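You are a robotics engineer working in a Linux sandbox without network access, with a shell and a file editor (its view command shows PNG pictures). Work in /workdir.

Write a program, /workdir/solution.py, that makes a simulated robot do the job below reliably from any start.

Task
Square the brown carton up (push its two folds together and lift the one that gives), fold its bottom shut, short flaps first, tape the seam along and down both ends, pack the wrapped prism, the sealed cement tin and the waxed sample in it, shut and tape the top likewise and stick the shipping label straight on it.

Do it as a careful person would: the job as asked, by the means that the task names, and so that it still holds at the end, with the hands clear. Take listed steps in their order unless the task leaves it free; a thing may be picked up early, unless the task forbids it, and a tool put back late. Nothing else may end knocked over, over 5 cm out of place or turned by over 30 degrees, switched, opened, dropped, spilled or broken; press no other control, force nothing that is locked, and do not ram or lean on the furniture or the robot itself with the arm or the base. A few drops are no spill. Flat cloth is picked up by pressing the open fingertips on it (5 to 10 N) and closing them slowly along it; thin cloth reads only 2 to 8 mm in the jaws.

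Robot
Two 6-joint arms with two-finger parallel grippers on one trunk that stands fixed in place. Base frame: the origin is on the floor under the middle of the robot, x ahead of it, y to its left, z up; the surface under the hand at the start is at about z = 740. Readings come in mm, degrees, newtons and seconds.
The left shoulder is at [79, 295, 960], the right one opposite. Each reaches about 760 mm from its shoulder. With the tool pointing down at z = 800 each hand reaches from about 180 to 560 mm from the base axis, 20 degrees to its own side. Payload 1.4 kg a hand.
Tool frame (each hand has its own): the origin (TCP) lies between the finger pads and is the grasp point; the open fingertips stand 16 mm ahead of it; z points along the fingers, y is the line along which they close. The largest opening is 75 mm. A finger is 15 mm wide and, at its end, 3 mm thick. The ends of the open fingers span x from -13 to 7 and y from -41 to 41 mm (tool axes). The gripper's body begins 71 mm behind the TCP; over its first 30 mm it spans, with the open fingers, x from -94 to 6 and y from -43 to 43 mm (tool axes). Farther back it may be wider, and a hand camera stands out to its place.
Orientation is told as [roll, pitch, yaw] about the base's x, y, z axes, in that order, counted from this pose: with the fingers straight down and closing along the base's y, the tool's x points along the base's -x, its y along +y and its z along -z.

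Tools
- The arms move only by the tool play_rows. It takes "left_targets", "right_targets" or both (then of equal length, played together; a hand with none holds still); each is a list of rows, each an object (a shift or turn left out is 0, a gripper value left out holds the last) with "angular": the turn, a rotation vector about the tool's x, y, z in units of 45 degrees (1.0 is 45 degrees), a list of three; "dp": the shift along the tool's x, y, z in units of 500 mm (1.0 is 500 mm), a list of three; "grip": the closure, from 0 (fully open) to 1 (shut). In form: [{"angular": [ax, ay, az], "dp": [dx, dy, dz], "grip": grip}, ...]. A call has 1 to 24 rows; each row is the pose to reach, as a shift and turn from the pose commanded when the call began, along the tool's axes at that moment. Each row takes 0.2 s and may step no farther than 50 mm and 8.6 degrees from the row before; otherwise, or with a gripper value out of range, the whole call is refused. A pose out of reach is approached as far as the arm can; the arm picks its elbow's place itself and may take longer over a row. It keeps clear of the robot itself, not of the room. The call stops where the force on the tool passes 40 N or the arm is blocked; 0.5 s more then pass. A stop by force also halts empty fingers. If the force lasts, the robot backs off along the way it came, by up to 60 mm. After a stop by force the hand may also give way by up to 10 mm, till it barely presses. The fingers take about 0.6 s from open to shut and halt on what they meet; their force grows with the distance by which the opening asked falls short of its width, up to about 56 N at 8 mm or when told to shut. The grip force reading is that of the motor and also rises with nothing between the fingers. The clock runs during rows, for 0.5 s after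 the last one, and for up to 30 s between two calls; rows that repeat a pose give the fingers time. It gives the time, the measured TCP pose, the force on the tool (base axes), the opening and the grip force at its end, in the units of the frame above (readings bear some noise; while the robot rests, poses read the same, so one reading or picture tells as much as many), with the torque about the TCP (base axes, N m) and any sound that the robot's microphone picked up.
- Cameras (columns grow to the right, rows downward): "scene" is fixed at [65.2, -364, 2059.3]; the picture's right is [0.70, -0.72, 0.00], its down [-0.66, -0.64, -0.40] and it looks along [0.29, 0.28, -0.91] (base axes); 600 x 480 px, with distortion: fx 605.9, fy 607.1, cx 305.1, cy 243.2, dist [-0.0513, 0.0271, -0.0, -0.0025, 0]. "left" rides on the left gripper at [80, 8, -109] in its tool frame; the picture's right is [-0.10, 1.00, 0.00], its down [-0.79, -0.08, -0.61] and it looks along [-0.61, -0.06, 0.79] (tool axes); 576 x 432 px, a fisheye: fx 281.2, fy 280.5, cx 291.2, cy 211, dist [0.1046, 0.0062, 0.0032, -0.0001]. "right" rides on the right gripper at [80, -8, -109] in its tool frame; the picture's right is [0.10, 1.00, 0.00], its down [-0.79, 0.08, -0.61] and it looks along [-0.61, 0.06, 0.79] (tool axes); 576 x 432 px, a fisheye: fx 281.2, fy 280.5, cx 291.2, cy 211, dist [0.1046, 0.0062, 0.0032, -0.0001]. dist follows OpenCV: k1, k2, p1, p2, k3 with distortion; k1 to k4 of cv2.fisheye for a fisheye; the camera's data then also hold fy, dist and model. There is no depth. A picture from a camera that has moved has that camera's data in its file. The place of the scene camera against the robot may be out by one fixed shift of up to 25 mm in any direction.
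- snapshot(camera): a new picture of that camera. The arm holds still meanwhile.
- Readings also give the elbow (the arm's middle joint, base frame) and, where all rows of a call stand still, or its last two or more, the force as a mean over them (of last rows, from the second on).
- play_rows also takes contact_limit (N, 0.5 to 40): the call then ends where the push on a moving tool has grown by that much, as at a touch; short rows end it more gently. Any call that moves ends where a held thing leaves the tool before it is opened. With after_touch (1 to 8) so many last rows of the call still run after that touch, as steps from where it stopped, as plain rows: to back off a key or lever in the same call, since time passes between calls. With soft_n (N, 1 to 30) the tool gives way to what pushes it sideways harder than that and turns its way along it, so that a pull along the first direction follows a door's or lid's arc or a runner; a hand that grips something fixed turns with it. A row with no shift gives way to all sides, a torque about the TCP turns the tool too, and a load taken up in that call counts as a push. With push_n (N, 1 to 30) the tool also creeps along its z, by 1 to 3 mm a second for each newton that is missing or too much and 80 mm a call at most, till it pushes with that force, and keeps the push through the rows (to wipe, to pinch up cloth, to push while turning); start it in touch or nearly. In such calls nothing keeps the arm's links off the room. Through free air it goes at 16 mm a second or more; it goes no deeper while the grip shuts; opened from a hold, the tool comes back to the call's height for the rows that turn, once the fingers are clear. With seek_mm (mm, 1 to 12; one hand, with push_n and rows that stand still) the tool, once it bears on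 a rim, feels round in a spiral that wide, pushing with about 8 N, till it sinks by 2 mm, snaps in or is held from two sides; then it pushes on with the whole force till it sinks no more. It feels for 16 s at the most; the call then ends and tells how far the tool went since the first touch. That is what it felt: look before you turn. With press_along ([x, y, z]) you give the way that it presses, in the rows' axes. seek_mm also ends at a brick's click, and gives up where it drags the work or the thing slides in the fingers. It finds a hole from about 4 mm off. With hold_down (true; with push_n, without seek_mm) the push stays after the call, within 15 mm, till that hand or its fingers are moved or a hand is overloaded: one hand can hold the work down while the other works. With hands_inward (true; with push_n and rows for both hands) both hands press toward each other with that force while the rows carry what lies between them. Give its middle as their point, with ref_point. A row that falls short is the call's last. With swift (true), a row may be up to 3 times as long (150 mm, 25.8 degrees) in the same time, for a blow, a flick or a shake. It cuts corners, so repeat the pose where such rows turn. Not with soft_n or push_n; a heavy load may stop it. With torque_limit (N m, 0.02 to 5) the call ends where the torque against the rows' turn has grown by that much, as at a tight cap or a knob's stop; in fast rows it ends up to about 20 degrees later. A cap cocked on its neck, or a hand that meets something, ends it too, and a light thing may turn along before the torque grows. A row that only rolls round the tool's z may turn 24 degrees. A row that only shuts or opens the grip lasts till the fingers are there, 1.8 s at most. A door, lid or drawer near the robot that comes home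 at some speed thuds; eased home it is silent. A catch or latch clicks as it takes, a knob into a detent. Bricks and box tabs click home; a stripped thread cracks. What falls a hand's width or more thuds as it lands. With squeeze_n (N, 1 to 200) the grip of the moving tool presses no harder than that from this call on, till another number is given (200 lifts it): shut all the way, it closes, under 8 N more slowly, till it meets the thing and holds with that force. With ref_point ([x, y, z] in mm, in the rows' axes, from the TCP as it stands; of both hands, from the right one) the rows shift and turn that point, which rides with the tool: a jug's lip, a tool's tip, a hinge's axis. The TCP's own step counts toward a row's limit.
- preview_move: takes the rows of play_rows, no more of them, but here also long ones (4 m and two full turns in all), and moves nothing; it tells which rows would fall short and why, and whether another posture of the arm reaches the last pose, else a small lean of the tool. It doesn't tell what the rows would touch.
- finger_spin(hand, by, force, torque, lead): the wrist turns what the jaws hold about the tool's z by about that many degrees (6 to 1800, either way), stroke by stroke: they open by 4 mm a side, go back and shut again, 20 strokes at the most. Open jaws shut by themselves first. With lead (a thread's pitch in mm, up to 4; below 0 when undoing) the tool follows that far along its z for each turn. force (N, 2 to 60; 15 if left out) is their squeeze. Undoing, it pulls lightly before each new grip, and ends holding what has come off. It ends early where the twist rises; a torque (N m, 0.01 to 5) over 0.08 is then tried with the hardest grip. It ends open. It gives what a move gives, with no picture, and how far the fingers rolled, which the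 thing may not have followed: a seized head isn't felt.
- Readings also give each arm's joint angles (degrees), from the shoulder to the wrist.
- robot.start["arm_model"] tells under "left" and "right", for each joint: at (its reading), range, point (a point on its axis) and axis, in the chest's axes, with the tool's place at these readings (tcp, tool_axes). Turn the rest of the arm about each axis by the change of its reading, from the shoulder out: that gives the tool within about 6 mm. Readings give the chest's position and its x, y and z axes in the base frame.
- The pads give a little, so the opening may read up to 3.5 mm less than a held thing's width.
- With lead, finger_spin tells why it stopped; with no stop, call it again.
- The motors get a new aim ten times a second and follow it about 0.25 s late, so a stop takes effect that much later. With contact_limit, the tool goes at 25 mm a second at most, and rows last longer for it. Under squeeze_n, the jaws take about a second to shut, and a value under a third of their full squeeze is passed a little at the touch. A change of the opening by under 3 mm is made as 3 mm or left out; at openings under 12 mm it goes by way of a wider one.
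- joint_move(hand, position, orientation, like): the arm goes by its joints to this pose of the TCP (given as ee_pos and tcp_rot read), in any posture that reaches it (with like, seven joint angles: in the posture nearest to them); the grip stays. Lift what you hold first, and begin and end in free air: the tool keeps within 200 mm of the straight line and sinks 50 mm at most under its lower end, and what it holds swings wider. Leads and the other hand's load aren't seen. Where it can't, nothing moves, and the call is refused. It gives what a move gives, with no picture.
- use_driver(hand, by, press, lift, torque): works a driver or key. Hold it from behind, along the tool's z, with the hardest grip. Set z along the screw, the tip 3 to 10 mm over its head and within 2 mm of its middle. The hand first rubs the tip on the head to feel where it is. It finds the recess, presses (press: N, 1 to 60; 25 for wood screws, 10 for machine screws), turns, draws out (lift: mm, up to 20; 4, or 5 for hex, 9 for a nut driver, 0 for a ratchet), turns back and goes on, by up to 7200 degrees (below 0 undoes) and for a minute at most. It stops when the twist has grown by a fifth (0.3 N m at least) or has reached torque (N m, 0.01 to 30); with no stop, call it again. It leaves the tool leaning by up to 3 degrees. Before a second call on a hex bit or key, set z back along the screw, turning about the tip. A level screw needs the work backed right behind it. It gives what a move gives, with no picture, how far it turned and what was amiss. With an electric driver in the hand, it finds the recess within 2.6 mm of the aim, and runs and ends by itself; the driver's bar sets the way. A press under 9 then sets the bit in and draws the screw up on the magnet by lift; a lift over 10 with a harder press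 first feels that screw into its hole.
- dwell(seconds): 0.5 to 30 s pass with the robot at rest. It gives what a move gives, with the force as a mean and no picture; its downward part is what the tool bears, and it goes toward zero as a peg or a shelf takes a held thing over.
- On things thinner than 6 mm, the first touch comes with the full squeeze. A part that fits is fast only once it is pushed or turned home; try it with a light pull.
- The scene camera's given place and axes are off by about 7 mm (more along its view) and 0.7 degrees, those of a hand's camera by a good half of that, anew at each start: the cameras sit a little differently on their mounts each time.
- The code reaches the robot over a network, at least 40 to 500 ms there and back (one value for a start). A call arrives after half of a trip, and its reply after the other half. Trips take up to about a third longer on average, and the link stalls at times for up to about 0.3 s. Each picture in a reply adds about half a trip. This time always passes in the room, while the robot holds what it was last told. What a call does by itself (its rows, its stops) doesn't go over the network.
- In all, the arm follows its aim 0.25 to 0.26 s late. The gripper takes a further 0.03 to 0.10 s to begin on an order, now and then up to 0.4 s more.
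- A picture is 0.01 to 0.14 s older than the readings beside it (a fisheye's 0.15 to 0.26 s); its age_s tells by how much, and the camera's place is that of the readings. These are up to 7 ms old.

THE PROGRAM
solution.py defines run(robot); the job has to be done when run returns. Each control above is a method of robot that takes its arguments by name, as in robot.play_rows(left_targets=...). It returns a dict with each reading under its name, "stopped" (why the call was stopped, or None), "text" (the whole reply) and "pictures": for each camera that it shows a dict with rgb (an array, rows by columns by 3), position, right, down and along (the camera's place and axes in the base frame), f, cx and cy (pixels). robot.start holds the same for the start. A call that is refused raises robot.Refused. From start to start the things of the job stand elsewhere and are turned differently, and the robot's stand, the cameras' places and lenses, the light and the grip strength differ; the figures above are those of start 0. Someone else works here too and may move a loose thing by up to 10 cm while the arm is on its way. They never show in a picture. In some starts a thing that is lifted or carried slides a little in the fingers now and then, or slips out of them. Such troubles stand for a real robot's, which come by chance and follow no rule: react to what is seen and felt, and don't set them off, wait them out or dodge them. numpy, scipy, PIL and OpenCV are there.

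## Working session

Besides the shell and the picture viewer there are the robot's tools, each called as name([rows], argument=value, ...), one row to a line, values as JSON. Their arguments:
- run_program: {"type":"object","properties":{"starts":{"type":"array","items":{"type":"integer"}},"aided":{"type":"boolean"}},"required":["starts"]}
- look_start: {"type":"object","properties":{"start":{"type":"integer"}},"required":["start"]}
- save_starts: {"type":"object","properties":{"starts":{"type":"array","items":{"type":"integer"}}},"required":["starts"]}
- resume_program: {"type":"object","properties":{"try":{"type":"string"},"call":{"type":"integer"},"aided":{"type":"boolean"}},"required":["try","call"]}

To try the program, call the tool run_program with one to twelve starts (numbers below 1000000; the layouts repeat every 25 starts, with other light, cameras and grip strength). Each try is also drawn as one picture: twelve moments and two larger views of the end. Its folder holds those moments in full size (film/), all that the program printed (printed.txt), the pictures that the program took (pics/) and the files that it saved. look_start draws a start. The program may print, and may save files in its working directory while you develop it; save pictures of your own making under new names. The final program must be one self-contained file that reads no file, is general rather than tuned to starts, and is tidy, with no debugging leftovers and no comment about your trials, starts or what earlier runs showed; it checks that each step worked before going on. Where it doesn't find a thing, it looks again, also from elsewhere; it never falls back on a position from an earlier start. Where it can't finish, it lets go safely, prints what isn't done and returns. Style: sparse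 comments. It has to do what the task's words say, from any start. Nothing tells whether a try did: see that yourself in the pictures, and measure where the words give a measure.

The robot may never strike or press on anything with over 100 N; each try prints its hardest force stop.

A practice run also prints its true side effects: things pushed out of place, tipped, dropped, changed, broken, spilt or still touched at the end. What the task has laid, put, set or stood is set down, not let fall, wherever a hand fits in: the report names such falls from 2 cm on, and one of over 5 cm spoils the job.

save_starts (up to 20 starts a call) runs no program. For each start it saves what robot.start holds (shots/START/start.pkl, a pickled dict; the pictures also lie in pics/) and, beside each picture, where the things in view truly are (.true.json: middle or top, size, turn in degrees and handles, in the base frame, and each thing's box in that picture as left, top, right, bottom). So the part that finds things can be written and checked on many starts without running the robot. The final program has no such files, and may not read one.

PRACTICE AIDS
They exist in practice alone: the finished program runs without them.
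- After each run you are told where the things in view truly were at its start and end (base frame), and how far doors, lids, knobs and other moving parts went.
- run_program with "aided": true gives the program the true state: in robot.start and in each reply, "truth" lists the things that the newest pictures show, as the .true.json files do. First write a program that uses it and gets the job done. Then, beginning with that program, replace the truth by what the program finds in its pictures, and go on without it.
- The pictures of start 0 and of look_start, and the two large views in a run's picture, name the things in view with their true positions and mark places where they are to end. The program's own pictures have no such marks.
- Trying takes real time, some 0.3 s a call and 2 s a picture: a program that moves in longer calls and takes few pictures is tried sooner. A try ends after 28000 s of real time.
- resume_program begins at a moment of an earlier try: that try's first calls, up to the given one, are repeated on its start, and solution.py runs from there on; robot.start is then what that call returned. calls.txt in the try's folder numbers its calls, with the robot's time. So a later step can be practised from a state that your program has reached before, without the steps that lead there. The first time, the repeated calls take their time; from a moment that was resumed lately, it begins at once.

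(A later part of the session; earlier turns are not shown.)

```bash
cd /workdir && cat src/10_geom.py src/30_space.py
```

```text
import functools
import heapq
import itertools
import math
import re

import cv2
import numpy as np
from scipy.spatial.distance import cdist
from scipy.spatial.transform import Rotation

HANDS = ("left", "right")
SIDE = {"left": -1.0, "right": 1.0}
TABLE = 740.0
UP = np.array([0.0, 0.0, 1.0])
DOWN_AXES = np.diag([-1.0, 1.0, -1.0])
LEVEL_AXES = np.array([[0.0, 0, 1], [0, 1, 0], [-1, 0, 0]])
JOINT_LOW = np.array([-148.0, -88, 15, -88, 2, -118])
JOINT_HIGH = np.array([173.0, 118, 175, 88, 178, 118])
UPPER_ARM, FOREARM, FORE_BEND = 264.0, math.hypot(245, 60), math.degrees(math.atan2(60, 245))
WRIST_LINK = 74.0
TCP_FROM_WRIST = np.array([44.0, 0.0, 166.3])


def vec(*a):
    return np.array(a, float)


def unit(v):
    v = np.asarray(v, float)
    return v / np.linalg.norm(v)


def norm(v):
    return float(np.linalg.norm(v))


def limited(v, most):
    return v * min(1, most / (norm(v) + 1e-9))


def sind(a):
    return math.sin(math.radians(a))


def cosd(a):
    return math.cos(math.radians(a))


def atan2d(y, x):
    return math.degrees(math.atan2(y, x))


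def wrap(a, period=360.0):
    return (a + period / 2) % period - period / 2


def rx(a):
    c, s = cosd(a), sind(a)
    return np.array([[1, 0, 0], [0, c, -s], [0, s, c]])


def ry(a):
    c, s = cosd(a), sind(a)
    return np.array([[c, 0, s], [0, 1, 0], [-s, 0, c]])


def rz(a):
    c, s = cosd(a), sind(a)
    return np.array([[c, -s, 0], [s, c, 0], [0, 0, 1]])


def rotvec(r):
    return cv2.Rodrigues(np.radians(np.asarray(r, float)))[0]


def rotlog(R):
    return Rotation.from_matrix(R).as_rotvec(degrees=True)


def pose(p=(0, 0, 0), R=None):
    T = np.eye(4)
    T[:3, 3] = p
    if R is not None:
        T[:3, :3] = R
    return T


def inv(T):
    return pose(-T[:3, :3].T @ T[:3, 3], T[:3, :3].T)


def apply(T, pts):
    return np.asarray(pts, float) @ T[:3, :3].T + T[:3, 3]


def shifted(T, d):
    return pose(T[:3, 3] + d, T[:3, :3])


def turned(T, R, about):
    about = np.asarray(about, float)
    return pose(about + R @ (T[:3, 3] - about), R @ T[:3, :3])


def axes(z, x=None, y=None):
    """Rotation whose z is given and whose x (or y) lies nearest to the given one."""
    z = unit(z)
    if x is None:
        x = np.cross(y, z)
    x = unit(np.asarray(x, float) - z * np.dot(x, z))
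    return np.column_stack([x, np.cross(z, x), z])


def place(point, R, at=(0, 0, 0)):
    """Pose with axes R that brings its own point `at` to `point`."""
    return pose(np.asarray(point, float) - R @ np.asarray(at, float), R)


def blend(A, B, t):
    R = A[:3, :3] @ rotvec(t * rotlog(A[:3, :3].T @ B[:3, :3]))
    return pose(A[:3, 3] + t * (B[:3, 3] - A[:3, 3]), R)


def gap(A, B):
    return norm(A[:3, 3] - B[:3, 3]), norm(rotlog(A[:3, :3].T @ B[:3, :3]))


def arm_base(hand):
    return vec(60, -300 * SIDE[hand], 960)


def arm_chain(hand, q):
    """Shoulder, elbow, wrist pitch point, wrist centre and the TCP's pose."""
    s = SIDE[hand]
    Y = rz(s * q[0])
    shoulder = arm_base(hand) + Y @ vec(20, 0, 0)
    elbow = shoulder + Y @ ry(q[1]) @ vec(0, 0, UPPER_ARM)
    pitch = elbow + Y @ ry(q[1] + q[2] - 90) @ vec(245, 0, 60)
    P = Y @ ry(q[1] + q[2] + q[3] - 90)
    wrist = pitch + P[:, 0] * WRIST_LINK
    R = P @ rz(-s * (q[4] - 90)) @ rx(s * q[5]) @ LEVEL_AXES
    return shoulder, elbow, pitch, wrist, pose(wrist + R @ TCP_FROM_WRIST, R)


def fk(hand, q):
    return arm_chain(hand, q)[4]


def ik(hand, T):
    """Joint angles for a pose, and the degrees to spare at the nearest limit (below 0: out of reach)."""
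    s = SIDE[hand]
    R = T[:3, :3]
    w = T[:3, 3] - R @ TCP_FROM_WRIST - arm_base(hand)
    yaw = atan2d(w[1], w[0])
    M = rz(-yaw) @ R @ LEVEL_AXES.T
    swing = math.degrees(math.asin(max(-1.0, min(1.0, M[1, 0]))))
    pitch = wrap(atan2d(-M[2, 0], M[0, 0]) - 45) + 45
    roll = atan2d(-M[1, 2], M[1, 1])
    r = math.hypot(w[0], w[1]) - 20 - WRIST_LINK * cosd(pitch)
    z = w[2] + WRIST_LINK * sind(pitch)
    d = math.hypot(r, z)
    c = (d * d - UPPER_ARM ** 2 - FOREARM ** 2) / (2 * UPPER_ARM * FOREARM)
    bend = math.degrees(math.acos(max(-1.0, min(1.0, c))))
    lean = atan2d(r, z) - atan2d(FOREARM * sind(bend), UPPER_ARM + FOREARM * cosd(bend))
    elbow = bend + FORE_BEND
    q = vec(s * yaw, lean, elbow, pitch + 90 - lean - elbow, 90 - s * swing, s * roll)
    spare = min((q - JOINT_LOW).min(), (JOINT_HIGH - q).min())
    if c > 1:
        spare = min(spare, UPPER_ARM + FOREARM - d - 1)
    return q, spare


def read_pose(reply, hand):
    r = reply[hand + "_tcp_rot"]
    return pose(reply[hand + "_ee_pos"], rz(r[2]) @ ry(r[1]) @ rx(r[0]) @ DOWN_AXES)


def read_joints(reply, hand):
    return np.delete(np.array(reply[hand + "_joint angles"], float), 2)


def told_angles(R):
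    return Rotation.from_matrix(R @ DOWN_AXES).as_euler("xyz", degrees=True)


def jacobian(hand, q):
    """Motion of the TCP (m, rad) for a radian of each joint."""
    shoulder, elbow, pitch, wrist, T = arm_chain(hand, q)
    s = SIDE[hand]
    across = rz(s * q[0])[:, 1]
    over = np.cross(wrist - pitch, across) / WRIST_LINK
    points = np.array([arm_base(hand), shoulder, elbow, pitch, wrist, wrist])
    turns = np.array([s * UP, across, across, across, -s * over, s * T[:3, 2]])
    return np.vstack([np.cross(turns, T[:3, 3] - points).T / 1000, turns.T])


# Finger cross-sections in tool axes: z, x from, x to, thickness.
FINGER = [(16, -11, 5, 3), (6, -14, 7, 5), (-6, -19, 7, 7), (-20, -28, 7, 12), (-35, -43, 7, 19),
          (-45, -58, 8, 31), (-55, -80, 8, 32), (-66, -80, 8, 32)]
SHUT_FINGERS = np.array([(max(x, -14), side * thick, z) for a, b in zip(FINGER[:5], FINGER[1:]) for z, *ends, thick in np.linspace(a, b, 8)
                         for x in ends for side in (-1, 1)])
TIP = vec(-3, 0, 16)
CAMERA_AT = {h: vec(80, -8 * SIDE[h], -109) for h in HANDS}


@functools.lru_cache(maxsize=None)
def hand_balls(hand, opening):
    """Balls (x, y, z, radius) that cover a gripper, in tool axes."""
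    balls = []
    for z, x0, x1, thick in FINGER:
        for side in (-1, 1):
            for x in np.linspace(x0, x1, 2 + int((x1 - x0) / 25)):
                balls.append((x, side * opening / 2, z, 0))
                balls.append((x, side * (opening / 2 + thick * (1 if x > -50 else 0.5)), z, 0))
    balls += [(x, y, -76, 7) for x in (-87, -65, -44, -22, -1) for y in (-38, -13, 13, 38)]
    balls += [(-80, y, -95, 13) for y in (-12, 12)]
    balls += [(-44, 0, z, 30) for z in (-105, -125, -145, -166, -180)]
    balls += [(x, CAMERA_AT[hand][1], -127, 7) for x in (-5, 15, 35, 55)]
    balls.append((*(CAMERA_AT[hand] + vec(5, 0, -13)), 16))
    return np.array(balls, float)


def arm_balls(hand, q):
    """Balls that cover the wrist and the links, in the base frame."""
    shoulder, elbow, pitch, wrist, _ = arm_chain(hand, q)
    across = rz(SIDE[hand] * q[0])[:, 1]
    ahead = (wrist - pitch) / WRIST_LINK
    over = np.cross(ahead, across)
    balls = [(*(wrist + over * 45), 34), (*(wrist + over * 65), 32), (*(wrist + over * 45 - ahead * 35), 34)]
    balls += [(*(pitch + across * s), 36) for s in (-14, 14)]
    crook = elbow + rotvec(across * (q[1] + q[2] - 90)) @ UP * 60
    balls += [(*(crook + (pitch - crook) * t), 34) for t in np.linspace(0, 0.86, 7)]
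    balls += [(*(elbow + (pitch - elbow) * t), 64 - 22 * t) for t in (0, 0.25, 0.5, 0.75)]
    balls += [(*(shoulder + (elbow - shoulder) * t), 46) for t in (0.5, 0.75)]
    return np.array(balls)


class Box:
    def __init__(self, T, low, high):
        low, high = np.asarray(low, float), np.asarray(high, float)
        self.R, self.mid, self.half = T[:3, :3], apply(T, (low + high) / 2), np.abs(high - low) / 2

    def distance(self, pts):
        d = np.abs((pts - self.mid) @ self.R) - self.half
        return np.linalg.norm(np.maximum(d, 0), axis=-1) + np.minimum(d.max(-1), 0)


class Drum:
    def __init__(self, xy, radius, top):
        self.xy, self.radius, self.top = np.asarray(xy, float), radius, top

    def distance(self, pts):
        a = np.linalg.norm(pts[..., :2] - self.xy, axis=-1) - self.radius
        b = pts[..., 2] - self.top
        return np.hypot(np.maximum(a, 0), np.maximum(b, 0)) + np.minimum(np.maximum(a, b), 0)


class Balls:
    def __init__(self, balls):
        self.balls = balls

    def distance(self, pts):
        return (cdist(pts, self.balls[:, :3]) - self.balls[:, 3]).min(-1)


def moved(T, balls):
    return np.column_stack([apply(T, balls[:, :3]), balls[:, 3]])


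def room(balls, things):
    return min([float((t.distance(balls[:, :3]) - balls[:, 3]).min()) for t in things] + [999.0])
```

```bash
cd /workdir && cat src/40_rig.py src/45_choice.py
```

```text
class Trouble(Exception):
    pass


def require(condition, complaint):
    if not condition:
        raise Trouble(complaint)


# Per joint: how far friction holds it behind its command, its droop, its play (degrees), its stiffness (N m / rad).
FRICTION = vec(0.38, 1.05, 0.95, 1.28, 1.12, 0.87)
DROOP = vec(0, 0.22, 0.2, 0.05, 0, 0)
PLAY = vec(0.17, 0.06, 0.03, 0.05, 0.08, 0.08)
STIFFNESS = vec(80, 80, 80, 10, 10, 10)
USUAL_POSTURE = vec(5, 15, 95, 70, 90, 0)
TRUNK = [Box(pose(), (-200, -400, 0), (124, 400, 900)), Box(pose(), (-200, -400, 790), (167, 400, 878)), Drum((-20, 0), 60, 1700)]
PARK = {"left": pose((300, 400, 1000), rz(-40) @ DOWN_AXES), "right": pose((290, -430, 1000), rz(20) @ DOWN_AXES)}
TABLE_TOP = Box(pose(), (0, -2000, 0), (2000, 2000, TABLE))
NOTHING = np.zeros((0, 4))


def friction(q):
    return FRICTION + vec(0, 0.9 * sind(q[1]), 0, 0, 0, 0)


def between(A, B, mm=30.0, deg=5.0):
    d, a = gap(A, B)
    n = max(1, math.ceil(max(d / mm, a / deg)))
    return [blend(A, B, (k + 1) / n) for k in range(n)]


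def through(poses, mm=30.0, deg=5.0):
    return [T for A, B in zip(poses, poses[1:]) for T in between(A, B, mm, deg)]


class Arm:
    """State of one arm. Poses are true ones; `error` (joint offsets, base, camera mount) maps readings to them."""

    def __init__(self, hand, reply):
        self.hand = hand
        self.set_error(np.zeros(18))
        self.lean = np.zeros(6)
        self.read(reply)
        self.command = self.q.copy()
        self.aim = self.q.copy()
        self.sure = False
        self.hold(None)

    def hold(self, thing, grasp=None):
        """Notes what is in the jaws and, if the hand bears it, the hand's pose in that thing's frame."""
        self.held, self.grasp = thing, grasp
        self.load = NOTHING if grasp is None else moved(inv(grasp), thing.balls)

    def set_error(self, error):
        self.error = error
        base = arm_base(self.hand)
        drift = (fk(self.hand, USUAL_POSTURE + error[:6]) - fk(self.hand, USUAL_POSTURE))[:3, 3]
        self.base = pose(base - drift + error[6:9], rotvec(error[9:12])) @ pose(-base)
        self.unbase = inv(self.base)
        self.mount = pose(error[12:15], rotvec(error[15:18]))

    def read(self, reply):
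        h = self.hand
        self.told = read_pose(reply, h)
        self.q = read_joints(reply, h)
        finer = ik(h, self.told)[0]
        if np.abs(finer - self.q).max() < 0.4:
            self.q = finer
        self.force = np.array(reply.get(h + "_mean force", reply[h + "_force"]), float)
        self.moment = np.array(reply[h + "_moment"], float)
        self.opening = reply[h + "_opening"]

    def at(self, q):
        return self.base @ fk(self.hand, q + self.error[:6])

    def solve(self, T):
        q, spare = ik(self.hand, self.unbase @ T)
        q = q - self.error[:6]
        return q, min(spare if q[2] < 20 else 99, (q - JOINT_LOW).min(), (JOINT_HIGH - q).min())

    @property
    def now(self):
        return self.at(self.q - PLAY * self.lean)

    @property
    def goal(self):
        return self.at(self.aim)

    @property
    def miss(self):
        return gap(self.now, self.goal)[0]

    def give(self, q):
        """How far (mm) the tool gives to a newton."""
        J = jacobian(self.hand, q)[:3]
        return 1000 * (J / STIFFNESS) @ J.T + 0.5 * np.eye(3)

    def force_for(self, shift):
        return np.linalg.solve(self.give(self.q), shift)

    def balls(self, q=None, opening=None):
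        q = self.q if q is None else q
        tool = np.vstack([hand_balls(self.hand, round(self.opening if opening is None else opening)), self.load])
        links = arm_balls(self.hand, q + self.error[:6])
        outward = np.minimum(np.linalg.norm(links[:, :2] - arm_base(self.hand)[:2], axis=1, keepdims=True) / 400, 1)
        return np.vstack([moved(self.at(q), tool), links + (moved(self.base, links) - links) * outward])

    def bulk(self, q=None, opening=None):
        """A coarse cover, as an obstacle for the other arm."""
        q = self.q if q is None else q
        half = (self.opening if opening is None else opening) / 2
        fingers = np.array([(x, s * (half + y), z, r) for s in (-1, 1) for x, y, z, r in
                            ((-4, 0, 4, 13), (-10, 4, -20, 19), (-12, 12, -50, 27), (-50, 8, -55, 27))])
        rest = self.balls(q, opening)
        return Balls(np.vstack([moved(self.at(q), fingers), rest[rest[:, 3] > 0]]))


class Rig:
    def __init__(self, robot):
        self.robot = robot
        self.arm = {h: Arm(h, robot.start) for h in HANDS}
        self.scene_error = pose()
        self.rng = np.random.default_rng(0)
        self.heard = []
        self.tints = {}

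    def call(self, name, **args):
        reply = getattr(self.robot, name)(**args)
        dev_reply(self, name, reply)  # dev
        for line in re.findall(r"heard: (.*)", reply["text"]):
            self.heard += line.split(", ")
        if "left_ee_pos" in reply:
            for arm in self.arm.values():
                arm.read(reply)
        return reply

    def other(self, hand):
        return self.arm["left" if hand == "right" else "right"]

    def look(self, camera):
        view = View(self.call("snapshot", camera=camera)["pictures"][camera])
        view.camera = camera
        view.joints = {h: a.q - PLAY * a.lean for h, a in self.arm.items()}
        view.openings = {h: a.opening for h, a in self.arm.items()}  # dev
        if camera in HANDS:
            view.mount = inv(self.arm[camera].told) @ view.told
        self.aim_view(view)
        view.hide(np.vstack([arm.bulk().balls for arm in self.arm.values()]))
        view.tints = self.tints
        dev_view(self, view)  # dev
        return view

    def aim_view(self, view):
        if view.camera in HANDS:
            arm = self.arm[view.camera]
            view.T = arm.at(view.joints[view.camera]) @ view.mount @ arm.mount
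        else:
            view.T = view.told @ self.scene_error

    def resync(self, hand):
        """Makes the commanded pose known again; needs free air."""
        arm = self.arm[hand]
        if arm.sure:
            return
        q = np.clip(arm.q, JOINT_LOW + 1, JOINT_HIGH - 1)
        T = fk(hand, q)
        try:
            self.call("joint_move", hand=hand, position=T[:3, 3].tolist(),
                      orientation=told_angles(T[:3, :3]).tolist(), like=np.insert(q, 2, 0).tolist())
        except self.robot.Refused as why:
            log("resync refused", why); DEV["n"] += 1  # dev
            return
        arm.command, arm.aim, arm.lean, arm.sure = q, arm.q.copy(), np.zeros(6), True

    def commands(self, arm, joints, pushes, lean):
        """Commands that lead the joints by their friction and by the give under load."""
        out, last = [], arm.aim
        for q, push in zip(joints, pushes):
            lean = np.clip(lean + (q - last) / 0.15, -1, 1)
            last = q
            wrench = np.zeros(6)
            wrench[:len(push)] = push
            if arm.grasp is not None:
                lever = fk(arm.hand, q)[:3, :3] @ apply(inv(arm.grasp), arm.held.middle) / 1000
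                wrench += arm.held.weight * np.r_[UP, np.cross(lever, UP)]
            give = np.degrees(jacobian(arm.hand, q).T @ wrench / STIFFNESS) if wrench.any() else 0.0
            out.append((np.clip(q + lean * friction(q) - DROOP + give, JOINT_LOW + 0.5, JOINT_HIGH - 0.5), q, lean))
        return out

    def run(self, paths, opening=None, push=None, rest=1):
        """Plays poses (or joint angles) for one or both hands, leading them so that they push with the given wrenches."""
        count = max(len(p) for p in paths.values()) + rest

        def padded(items):
            return list(items) + [items[-1]] * (count - len(items))

        plans, grips = {}, {}
        for h, path in paths.items():
            arm = self.arm[h]
            joints = [np.clip(p if np.ndim(p) == 1 else arm.solve(p)[0], JOINT_LOW, JOINT_HIGH) for p in path]
            dev_reach(arm, path)  # dev
            force = (push or {}).get(h, np.zeros(3))
            plans[h] = self.commands(arm, padded(joints), padded(force if isinstance(force, list) else [force]), arm.lean)
            value = (opening or {}).get(h)
            grips[h] = padded(value if isinstance(value, list) else [value])
        steps, last = [], {h: self.arm[h].command for h in paths}
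        for k in range(count):
            gaps = [gap(fk(h, last[h]), fk(h, plans[h][k][0])) for h in paths]
            n = max(1, math.ceil(max(max(d / 46, a / 7.9) for d, a in gaps)))
            for i in range(1, n + 1):
                steps.append({h: (last[h] + (plans[h][k][0] - last[h]) * i / n, *plans[h][k][1:], grips[h][k])
                              for h in paths})
            last = {h: plans[h][k][0] for h in paths}
        size = math.ceil(len(steps) / math.ceil(len(steps) / 24))
        size = DEV.get("chunk") or size  # dev
        while steps:
            stopped, done = self.play(steps[:size])
            if DEV.get("chunk"): DEV["trace"](self)  # dev
            if stopped and ("left the tool" not in stopped or any(self.arm[h].held for h in paths)):
                raise Trouble(stopped)
            steps = steps[done:]

    def play(self, steps):
        args = {}
        for h in steps[0]:
            origin, rows = inv(fk(h, self.arm[h].command)), []
            for step in steps:
                D = origin @ fk(h, step[h][0])
                rows.append({"dp": (D[:3, 3] / 500).tolist(), "angular": (rotlog(D[:3, :3]) / 45).tolist()})
                if step[h][3] is not None:
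                    rows[-1]["grip"] = float(np.clip(1 - step[h][3] / 75, 0, 1))
            args[h + "_targets"] = rows
        reply = self.call("play_rows", **args)
        row = re.search(r"in row (\d+)", reply["stopped"] or "")
        for h in steps[0]:
            arm = self.arm[h]
            if reply["stopped"]:
                track = [arm.command] + [step[h][0] for step in steps]
                track = [a + (b - a) * t for a, b in zip(track, track[1:]) for t in np.linspace(0, 1, 9)]
                arm.sure = "now the measured one" in reply["text"]
                arm.command = arm.q.copy() if arm.sure else min(track, key=lambda q: norm(fk(h, q)[:3, 3] - arm.told[:3, 3]))
                arm.aim, arm.lean = arm.q.copy(), np.zeros(6)
            else:
                arm.command, arm.aim, arm.lean = steps[-1][h][:3]
        dev_moved(self, list(steps[0]), reply)  # dev
        return reply["stopped"], max(1, int(row[1]) - 1) if row else len(steps)

    def go(self, hand, *poses, mm=30.0, deg=5.0, opening=None, push=np.zeros(3), rest=1):
        self.run({hand: through([self.arm[hand].goal, *poses], mm, deg)}, {hand: opening}, {hand: push}, rest)

    def go_both(self, left, right, mm=30.0, deg=5.0, **options):
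        ends = {"left": left, "right": right}
        n = max(len(between(self.arm[h].goal, ends[h], mm, deg)) for h in HANDS)
        self.run({h: [blend(self.arm[h].goal, ends[h], (k + 1) / n) for k in range(n)] for h in HANDS}, **options)

    def follow(self, paths, push, most, rows=3):
        """Plays paths against a load, adding up to `most` newtons to the expected push where a hand falls behind."""
        extra = {h: np.zeros(3) for h in paths}
        for k in range(0, max(map(len, paths.values())), rows):
            self.run({h: path[k:k + rows] for h, path in paths.items()}, rest=0,
                     push={h: [force + extra[h] for force in push[h][k:k + rows]] for h in paths})
            for h in paths:
                extra[h] = limited(extra[h] + 0.7 * self.arm[h].force_for((self.arm[h].goal - self.arm[h].now)[:3, 3]), most)

    def trim(self, *hands, within=3.5, tries=2):
        """Nudges the joints that friction has left off their aim."""
        for _ in range(tries):
            step = {}
            for arm in (self.arm[h] for h in hands):
                if arm.miss > within:
                    miss, lead = arm.aim - arm.q + PLAY * arm.lean, arm.command - arm.q
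                    way, off = np.sign(miss), np.abs(miss) > np.where(miss * arm.lean > 0, 0.1, 0.35)
                    command = arm.q + miss + way * np.maximum(way * lead, 0.85 * friction(arm.q) - way * DROOP)
                    step[arm.hand] = (np.where(off, command, arm.command), arm.aim, np.where(off, way, arm.lean), None)
            if not step:
                return
            self.play([step] * 2)

    def grip(self, hand, opening):
        self.run({hand: [self.arm[hand].aim]}, {hand: opening}, rest=2)

    def plan(self, hand, end, things, margin=20.0, opening=None):
        """A way for the joints from the present aim to `end` that keeps clear of the things."""
        arm = self.arm[hand]
        things = list(things) + TRUNK + [TABLE_TOP, self.other(hand).bulk()]
        ends = [arm.aim, end]

        def rooms(q):
            balls = arm.balls(q, opening)
            return np.array([room(balls, [t]) for t in things])

        tips = [arm.at(q) for q in ends]
        slack = [np.minimum(rooms(q) - 1.5, margin) for q in ends]

        def free(q):
            T = arm.at(q)
            need = np.full(len(things), margin)
            for tip, near in zip(tips, slack):
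                need = np.minimum(need, near + 0.25 * norm(T[:3, 3] - tip[:3, 3]))
            return self.unfolded(hand, q) and (rooms(q) >= need).all()

        def clear(a, b):
            n = math.ceil(reach_of(b - a) / 14)
            order = sorted(range(1, n + 1), key=lambda k: -(k & -k))
            return all(free(a + (b - a) * k / n) for k in order)

        if clear(*ends):
            return ends
        trees = [[(ends[0], None)], [(ends[1], None)]]
        low = np.maximum(np.minimum(*ends) - vec(30, 45, 40, 45, 35, 35), JOINT_LOW + 3)
        high = np.minimum(np.maximum(*ends) + vec(25, 15, 35, 35, 35, 35), JOINT_HIGH - 3)

        def grow(tree, target, limit):
            node = min(tree, key=lambda n: reach_of(n[0] - target))
            for _ in range(limit):
                far = reach_of(target - node[0])
                q = target if far < 60 else node[0] + (target - node[0]) * 60 / far
                if not clear(node[0], q):
                    break
                node = (q, node)
                tree.append(node)
                if far < 60:
                    return node, True
            return node, False

        for turn in range(900):
            side = turn % 2
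            target = self.rng.uniform(low, high)
            if turn < 8:
                T = tips[side]
                target, spare = arm.solve(shifted(T, [UP * 90, -T[:3, 2] * 90, UP * 160, UP * 70 - T[:3, 2] * 110][turn // 2]))
                if spare < 1:
                    continue
            a, _ = grow(trees[side], target, 4)
            b, met = grow(trees[1 - side], a[0], 40)
            if met:
                break
        else:
            return None
        halves = []
        for node in ((a, b) if side == 0 else (b, a)):
            halves.append([])
            while node is not None:
                halves[-1].append(node[0])
                node = node[1]
        way = halves[0][::-1] + halves[1][1:]
        for _ in range(40):
            i, j = sorted(self.rng.integers(0, len(way), 2))
            if j > i + 1 and clear(way[i], way[j]):
                way[i + 1:j] = []
        return way

    @staticmethod
    def unfolded(hand, q):
        """Whether the hand and its camera stay clear of their own arm."""
        shoulder, elbow, pitch, _, T = arm_chain(hand, q)
        links = np.array([a + (b - a) * t for a, b in ((shoulder - UP * 60, elbow), (elbow, pitch)) for t in (0, 0.2, 0.4, 0.6, 0.8)])
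        ends = apply(T, [CAMERA_AT[hand], TIP])
        return np.linalg.norm(links[:, None] - ends, axis=-1).min() > 105

    def travel(self, hand, target, things, margin=20.0, opening=None, speed=1.0, rest=1):
        arm = self.arm[hand]
        end = target if np.ndim(target) == 1 else arm.solve(target)[0]
        widest = max(arm.opening, opening or 0)
        way = self.plan(hand, end, things, margin, widest) or self.plan(hand, end, things, margin / 3, widest)
        require(way, f"no free way for the {hand} hand")
        path = []
        for a, b in zip(way, way[1:]):
            d, turn = np.sum([gap(fk(hand, a + (b - a) * t), fk(hand, a + (b - a) * (t + 0.25))) for t in (0, 0.25, 0.5, 0.75)], 0)
            n = max(1, math.ceil(max(d / 40, turn / 7, np.abs(b - a).max() / 8) / speed))
            path += [a + (b - a) * (k + 1) / n for k in range(n)] + [b]
        self.run({hand: path[:-1]}, {hand: opening}, rest=rest)


def reach_of(dq):
    """Roughly how far (mm) a change of the joints moves the hand."""
    return norm(dq * vec(9, 9, 7, 4.5, 3.3, 2.2))


NO_PLAN = (math.inf, None)


def cheapest(plans):
    return min([NO_PLAN, *plans], key=lambda plan: plan[0])


def strain(q, spare):
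    """How awkward a posture is: near a limit, stretched out, or with the wrist's axes in line."""
    return max(0, 10 - spare) ** 2 / 4 + max(0, 62 - q[2]) ** 2 / 40 + max(0, abs(q[4] - 90) - 58) ** 2 / 20


def rank(rig, hand, options, things, opening, count=1, clear=15.0, least=2.0):
    """The best of the options (cost, poses, value). A pose may come with things of its own, which it may touch."""
    arm, ranked = rig.arm[hand], []
    for cost, poses, value in options:
        joints, steps, worst = [], [], 0.0
        for step in poses:
            steps.append(step if isinstance(step, tuple) else (step, []))
            q, spare = arm.solve(steps[-1][0])
            if spare < 2 or (joints and np.abs(q - joints[-1]).max() > 75):
                break
            joints.append(q)
            worst = max(worst, strain(q, spare))
        else:
            ranked.append((cost + worst, len(ranked), joints, steps, value))
    best = []
    for cost, _, joints, steps, value in sorted(ranked):
        if len(best) == count and cost >= best[-1][0]:
            break
        tight = clear
        for q, (T, touched) in zip(joints, steps):
            balls = arm.balls(q, opening)
            relief = np.maximum(0, clear + 2 - 0.13 * np.linalg.norm((balls[:, :3] - apply(T, TIP)) @ T[:3, ::2], axis=1))
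            tight = min(tight, room(balls, list(things) + TRUNK), room(balls - np.outer(relief, (0, 0, 0, 1)), touched + [TABLE_TOP]))
            if tight < least or not rig.unfolded(hand, q):
                break
        else:
            best = sorted(best + [(cost + (clear - tight) ** 2 / 4, value, joints)], key=lambda b: b[0])[:count]
    return best


def choose(rig, hand, options, things, opening, **margins):
    return (rank(rig, hand, options, things, opening, **margins) or [NO_PLAN])[0][:2]


def choose_pair(rig, options, things, openings=(0, 0)):
    """The best options for both hands at once: they have to keep clear of each other, too."""
    found, best = [], NO_PLAN
    for h, opening in zip(HANDS, openings):
        found.append([(cost, value, [rig.arm[h].bulk(q, opening) for q in joints])
                      for cost, value, joints in rank(rig, h, options(h), things, opening, 8)])
        if not found[-1]:
            return best
    for a in found[0]:
        for b in found[1]:
            if a[0] + b[0] < best[0]:
                tight = min(room(one.balls, [other]) for one, other in zip(a[2], b[2]))
                cost = a[0] + b[0] + max(0, 25 - tight) ** 2 / 20
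                if tight > 0 and cost < best[0]:
                    best = (cost, {"left": a[1], "right": b[1]})
    return best


def tip_on(point, R, toward, opening=0.0):
    """Pose whose fingertips' middle lies over `point`, their foremost corner in the plane there."""
    lead = np.abs(toward @ R[:, :2]) @ (8, opening / 2 + 3)
    return place(point - toward * lead, R, TIP)


def leaning(rng, direction, most, least=0.0):
    """A random tool orientation within so many degrees of a direction."""
    slant = math.sqrt(rng.uniform(least ** 2, most ** 2))
    return axes(direction, x=(0.3, 0.5, 0.7)) @ rz(rng.uniform(0, 360)) @ ry(slant) @ rz(rng.uniform(0, 360))


def search(rng, cost, start, spread, tries):
    """A random descent on cost(x), which gives (cost, value)."""
    x, best = np.array(start, float), cost(np.array(start, float))
    for k in range(tries):
        y = x + rng.normal(0, spread) * (1 - 0.8 * k / tries) * (rng.random(len(x)) < 0.7)
        found = cost(y)
        if found[0] < best[0]:
            x, best = y, found
    return best
```

```bash
cd /workdir && cat src/48_things.py src/55_cell.py
```

```text
LENGTH, WIDTH, HEIGHT, FLAP, CARD = 220.0, 150.0, 101.0, 76.0, 3.5
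HALF = vec(LENGTH / 2 + CARD, WIDTH / 2 + CARD, HEIGHT / 2)
RIM = HEIGHT / 2 + FLAP
LID = HEIGHT / 2 + CARD / 2
SIDES = [vec(1, 0, 0), vec(-1, 0, 0), vec(0, 1, 0), vec(0, -1, 0)]
OPEN, SHUT = (0, 0, 0, 0), (90, 90, 90, 90)


def on_table(x, y, yaw, height=0.0):
    return pose((x, y, TABLE + height), rz(yaw))


def heading(T):
    return atan2d(T[1, 0], T[0, 0])


def block(low, high):
    return np.array(list(itertools.product(*zip(low, high))), float)


def cylinder(x, y, radius, low, high):
    return np.array([(x + radius * cosd(a), y + radius * sind(a), z) for a in range(0, 360, 15) for z in (low, high)])


def slab(section, half):
    return np.array([(x, y, z) for x, z in section for y in (-half, half)], float)


def flap_frame(B, end, side, angle):
    """A flap's pose: its origin in the middle of its crease, z along it to its edge, x out of its outer face."""
    out = UP * end
    at = side * (HALF - CARD / 2) + out * (HEIGHT / 2 - 0.5 - CARD * abs(side[0]))
    return B @ pose(at, axes(out * cosd(angle) - side * sind(angle), x=side * cosd(angle) + out * sind(angle)))


def flap_plates(B, end, angles=OPEN, thick=CARD):
    return [Box(flap_frame(B, end, side, angle), (-thick / 2, -half, 0), (thick / 2, half, FLAP))
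            for side, angle, half in zip(SIDES, angles, (72, 72, 107, 107))]


def wall_plates(B):
    return [Box(B, side * (HALF - CARD) - HALF * (1 - abs(side)), side * HALF + HALF * (1 - abs(side))) for side in SIDES]


def carton_body(B, bottom=RIM, top=RIM):
    return Box(B, (-HALF[0], -HALF[1], -bottom), (HALF[0], HALF[1], top))


def grounded(B, bottom=RIM, top=RIM):
    """The carton's pose, raised or lowered till it touches the table."""
    low = np.abs(B[2, :2]) @ HALF[:2] + max(B[2, 2] * bottom, -B[2, 2] * top)
    return pose((B[0, 3], B[1, 3], TABLE + low), B[:3, :3])


@functools.lru_cache(maxsize=None)
def wire(boxes):
    """Points along the edges of boxes, as balls."""
    ends = [(a, b) for box in boxes for a, b in itertools.combinations(block(*box), 2) if np.count_nonzero(a - b) == 1]
    return np.pad(np.vstack([np.linspace(a, b, 2 + int(norm(a - b) / 25)) for a, b in ends]), ((0, 0), (0, 1)))


class Thing:
    """Something on the table. `looks` gives its convex solids by colour, `hint` the colour to search for, `period` its symmetry."""

    T, loose, height, period, middle = None, True, 0, 360, vec(0, 0, 0)

    def at(self, x, y, yaw):
        return on_table(x, y, yaw, self.height)

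    def body(self, T=None):
        return [Box(self.T if T is None else T, *box) for box in self.boxes]

    def distance(self, T, other):
        """How far from another thing it would be at the pose T."""
        return min(room(moved(T, wire(self.boxes)), other.body()), room(moved(other.T, wire(other.boxes)), self.body(T)))


class Blank(Thing):
    """The carton till it is square. Its origin lies under the middle of its lowest wall; the top flaps point along +y."""

    name, hint, weight, middle = "carton", "card", 1.5, vec(75, 0, 0)

    def __init__(self):
        self.open_to(0)

    @staticmethod
    def solids(corner):
        if corner < 6:
            walls = [(-110, 0), (110, 0), (260, 5), (260, 13), (40, 13), (-110, 7)]
            short = [(-107, 0), (110, 0), (257, 6), (257, 13), (40, 12), (-107, 6)]
            return {"card": [slab(walls, HEIGHT / 2), slab(short, RIM - 4),
                             block((-107, -RIM, 0), (107, RIM, CARD)), block((43, -RIM, 9), (257, RIM, 13))]}
        x, rise = LENGTH / 2 + CARD * sind(corner), vec(WIDTH * cosd(corner), WIDTH * sind(corner) + 2 * CARD)
        folds = np.array([(-x, 0), (x, 0), (x, 0) + rise, (-x, 0) + rise])
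        inner = folds + (rise / 2 - folds) * 0.04
        return {"card": [slab([folds[k - 1], folds[k], inner[k], inner[k - 1]], RIM - 4 * (1 - k % 2)) for k in range(4)]}

    def open_to(self, corner):
        self.corner, self.looks = corner, self.solids(corner)
        corners = np.vstack(self.looks["card"])
        self.boxes = ((tuple(corners.min(0)), tuple(corners.max(0))),)


class Carton(Thing):
    """The squared carton: x along it, z out of the end that is being worked on. `upper` holds that end's flap angles."""

    name, hint, period = "carton", "card", 180

    def __init__(self, T, lower):
        self.T, self.lower, self.weight = T, lower, Blank.weight
        self.height = self.bottom = RIM if lower == OPEN else LID
        self.fold(OPEN)

    def solids(self, upper):
        plates = wall_plates(pose()) + flap_plates(pose(), 1, upper) + flap_plates(pose(), -1, self.lower)
        return {"card": [block(-p.half, p.half) @ p.R.T + p.mid for p in plates]}

    def fold(self, upper):
        self.upper, self.looks, self.top = upper, self.solids(upper), LID + (RIM - LID) * cosd(min(upper))
        self.boxes = (((-HALF[0], -HALF[1], -self.bottom), (HALF[0], HALF[1], self.top)),)


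class Item(Thing):
    """A thing to be packed. Its pose is that of its middle."""

    height = 20

    def __init__(self, name, colour, hint, length, width, weight):
        self.name, self.hint, self.width, self.weight = name, hint, width, weight
        self.period, reach = 180 * (length > width), (length - width) / 2
        self.boxes = (((-length / 2, -width / 2, -20), (length / 2, width / 2, 20)),)
        self.looks = {colour: [block(*self.boxes[0]) if self.period else cylinder(0, 0, width / 2, -20, 20)]}
        self.balls = np.array([(x, 0, 0, width / 2) for x in np.linspace(-reach, reach, 1 + int(reach / 10))])
        self.tilts, self.packed = (0, 8, 15) if self.period else (-40, 20), None

    def body(self, T=None):
        T = self.T if T is None else T
        return super().body(T) if self.period else [Drum(T[:2, 3], self.width / 2, T[2, 3] + 20)]

    @staticmethod
    def grasp(tilt, turn=0.0):
        return place((0, 0, 11), rz(turn) @ ry(-tilt) @ axes(-UP, x=(1, 0, 0)), (-3, 0, 5))

    def grasps(self, tilts=(0, 20, 35)):
        return [(abs(tilt) / 10, self.grasp(tilt, turn)) for tilt in tilts for turn in range(0, 360, self.period or 20)]


class Gun(Thing):
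    """The tape gun. Its origin is in the handle, x points toward the roller, z up as it lies."""

    name, hint, height, width, weight, middle = "tape gun", "red", 29, 22, 4.2, vec(115, 15, 0)
    looks = {"red": [block((-59, -11, -16), (72, 11, 16)), cylinder(128, 26, 38, 24, 25)]}
    boxes = (((-60, -12, -29), (75, 12, 17)), ((72, -30, -29), (184, 82, 29)), ((180, -48, -29), (248, 10, 29)))
    balls = np.array([(x, 0, 0, 19) for x in (-50, -20, 10, 40, 65)]
                     + [(128 + 30 * cosd(t), 26 + 30 * sind(t), 0, 33) for t in range(0, 360, 45)]
                     + [(x, y, z, 15) for x, y in ((236, -35), (215, -20), (190, -15)) for z in (-15, 15)], float)
    home = None

    @staticmethod
    def grasp(tilt):
        """The hold for taping, with the camera over the roll."""
        return pose((55, 0, -8), ry(-tilt) @ axes(-UP, x=(1, 0, 0)))

    @staticmethod
    def grasps():
        return [(tilt / 8, pose((18 - tilt / 2, 0, -4), ry(-tilt) @ axes(-UP, x=(-1, 0, 0)))) for tilt in (0, 15, 30, 40)]


class Feeder(Thing):
    """Its origin is the middle of the label, whose free end points along -y."""

    name, hint, height = "label feeder", "white", 75
    looks = {"white": [block((-38, -57, -0.2), (38, 57, 0))], "dark": [block((-60, -25, -75), (60, 85, -1))]}
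    boxes = (((-60, -33, -75), (60, 85, 0)), ((-38, -57, -2), (38, -30, 1)))

    def empty(self):
        self.hint, self.looks, self.boxes = "dark", {"dark": self.looks["dark"]}, self.boxes[:1]


class Label(Thing):
    """The label once it is off the feeder. In the hand, its origin is the held end and it hangs along +y."""

    name, hint, period, width, weight = "label", "paper", 180, 0.4, 0.0
    looks = {"paper": [block((-57, -38, -0.2), (57, 38, 0))]}
    balls = np.array([(0, 30, -5, 45), (0, 75, -35, 55)], float)


class Leaflet(Thing):
    name, hint = "leaflet", "white"
    looks = {"white": [np.array([(x, y, z) for x in (-210, 210) for y, z in ((-96, 2), (-94, 0), (51, 264), (53, 262))], float)]}
    boxes = (((-210, -97, 0), (210, 97, 90)), ((-210, -47, 0), (210, 97, 180)), ((-210, 3, 0), (210, 97, 265)))


class Cell(Rig):
    """The robot, and what it knows of the things before it."""

    def __init__(self, robot):
        super().__init__(robot)
        self.carton, self.leaflet, self.gun, self.feeder, self.label = Blank(), Leaflet(), Gun(), Feeder(), Label()
        self.items = [Item("wrapped prism", "blue", "blue", 160, 40, 4.5), Item("sealed cement tin", "warm", "yellow", 54, 54, 1.4),
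                      Item("waxed sample", "red", "red", 50, 50, 1.4)]
        self.table, self.guesses = None, []
        self.setbacks = 0

    def dice(self):
        """Random numbers that repeat, so that a plan found once is found again, until something goes wrong."""
        return np.random.default_rng(self.setbacks)

    def loose(self, *but):
        return [t for t in (self.carton, self.leaflet, self.gun, self.feeder, *self.items) if t.loose and t.T is not None and t not in but]

    def things(self, *but):
        return [body for thing in self.loose(*but) for body in thing.body()]

    def inland(self, point):
        """How far a point lies inside the table's edge."""
        return cv2.pointPolygonTest(self.table, (float(point[0]), float(point[1])), True)

    def park(self, *hands):
        away = [h for h in hands or HANDS if max(gap(self.arm[h].goal, PARK[h])) > 5]
        for h in sorted(away, key=lambda h: -self.arm[h].goal[2, 3]):
            self.travel(h, PARK[h], self.things(), opening=None if self.arm[h].held else 75)

    def overview(self):
        self.park()
        return [self.look(camera) for camera in ("scene", *HANDS)]

    def outlooks(self, views):
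        """These views, then more and more from other places."""
        yield views
        for hand, x, y in (("left", 480, 150), ("right", 480, -500), ("right", 520, -200), ("left", 620, -50), ("left", 550, 350)):
            self.park(self.other(hand).hand)
            q = viewing_posture(self, hand, (x, y, TABLE), vec(x - 150, y, TABLE + 380), self.things() + [LOW_THINGS])
            if q is not None:
                self.travel(hand, q, self.things() + [LOW_THINGS], rest=2)
                views = [self.look("scene"), self.look(hand)]
                yield views
                yield views[1:]

    def find(self, thing, views, *guesses):
        """Looks for a thing where it may be, then all over the table, then from elsewhere."""
        for views in self.outlooks(views):
            score, T = likeliest(track(thing, views, T) for T in (*guesses, thing.T) if T is not None)
            if score < 0.5:
                score, T = likeliest([(score, T), discover(thing, views, self.table, self.loose(thing))])
            dev_found(self, thing, score, T)  # dev
            if score > 0.42:
                thing.T = T
                return
        raise Trouble(f"the {thing.name} is not to be found")

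    def follow_things(self, views, *but):
        """Takes note of the things that have been moved, and names them."""
        names = []
        for thing in self.loose(*but):
            if shows(thing, views, thing.T) > 0.35:
                score, T = track(thing, views, thing.T)
                if score > 0.55 and not close(thing, T, 12, 6):
                    dev_found(self, thing, score, T, "MOVED")  # dev
                    thing.T = T
                    names.append(thing.name)
        return names

    def find_carton(self, views):
        """As it lies or in one of the guessed poses; till it is square, also how far it stands open."""
        carton = self.carton
        if isinstance(carton, Blank) and carton.T is not None:
            carton.open_to(corner_of(carton, views))
        self.find(carton, views, *self.guesses)
        self.guesses = []
        if carton.T[2, 2] > 0.9 and abs(wrap(heading(carton.T) + 80)) > 90:
            carton.T = turned(carton.T, rz(180), apply(carton.T, carton.middle))

    def review(self):
        """Parks the hands and looks at everything again."""
        views = self.overview()
        self.find_carton(views)
        self.follow_things(views, self.carton)
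        return views

    def watch(self, *hands):
        """Before a hand closes in: makes sure that nothing has been moved while it was on its way."""
        names = self.follow_things([self.look(camera) for camera in ("scene", *hands)])
        require(not names, "found elsewhere than expected: " + ", ".join(names))

    def sight(self, hand, thing):
        """A thing's pose as the hand's own camera sees it, which leaves out the error of that arm."""
        views = [self.look("scene"), self.look(hand)]
        names = self.follow_things(views[:1])
        score, T = track(thing, views[1:], thing.T)
        dev_found(self, thing, score, T, "own")  # dev
        if score < 0.45:
            score, T = refine(thing, views, thing.T)
        require(not names and score > 0.35 and close(thing, T, 28, 12), f"the {(names + [thing.name])[0]} is not where it was")
        return T

    def calibrate(self):
        """Learns the errors of the arms and cameras from pictures of the flat carton."""
        for h in HANDS:
            self.resync(h)
        self.go_both(PARK["left"], PARK["right"], mm=40, opening=dict.fromkeys(HANDS, 75))
        views = self.overview()
        self.tints.update({view.camera: table_tone([view]) for view in views})
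        self.table = table_outline(views[:1], [])
        self.find(self.leaflet, views[:1])
        self.find_carton(views[:1])
        things, before = self.things() + [LOW_THINGS], self.carton.T
        for h in HANDS:
            for q in survey_postures(self, h, apply(before, self.carton.middle), things):
                self.travel(h, q, things, rest=2)
                views.append(self.look(h))
            self.travel(h, PARK[h], things)
        self.find(self.carton, [self.look("scene")])
        require(close(self.carton, before, 4, 2), "the carton has been moved")
        self.tints.update({h: table_tone([view for view in views if view.camera == h]) for h in HANDS})
        misfit = adjust(self, views, self.carton)
        log("misfit", round(misfit, 2))  # dev
        require(misfit < 1.5, "the pictures of the carton do not agree")
        self.table = table_outline(views, [apply(self.carton.T, [(x, 0, 0) for x in (-100, 250)])])

    def survey(self):
        views = self.overview()
        self.find_carton(views)
        for thing in (self.leaflet, self.gun, self.feeder, *self.items[::-1]):
            if thing.loose:
                self.find(thing, views)
        if self.gun.home is None:
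            self.gun.home = self.gun.T


LOW_THINGS = Box(pose(), (0, -900, 0), (900, 900, TABLE + 60))


def close(thing, T, mm, degrees):
    shift, turn = gap(thing.T, T)
    return shift < mm and (turn < degrees or not thing.period)
```

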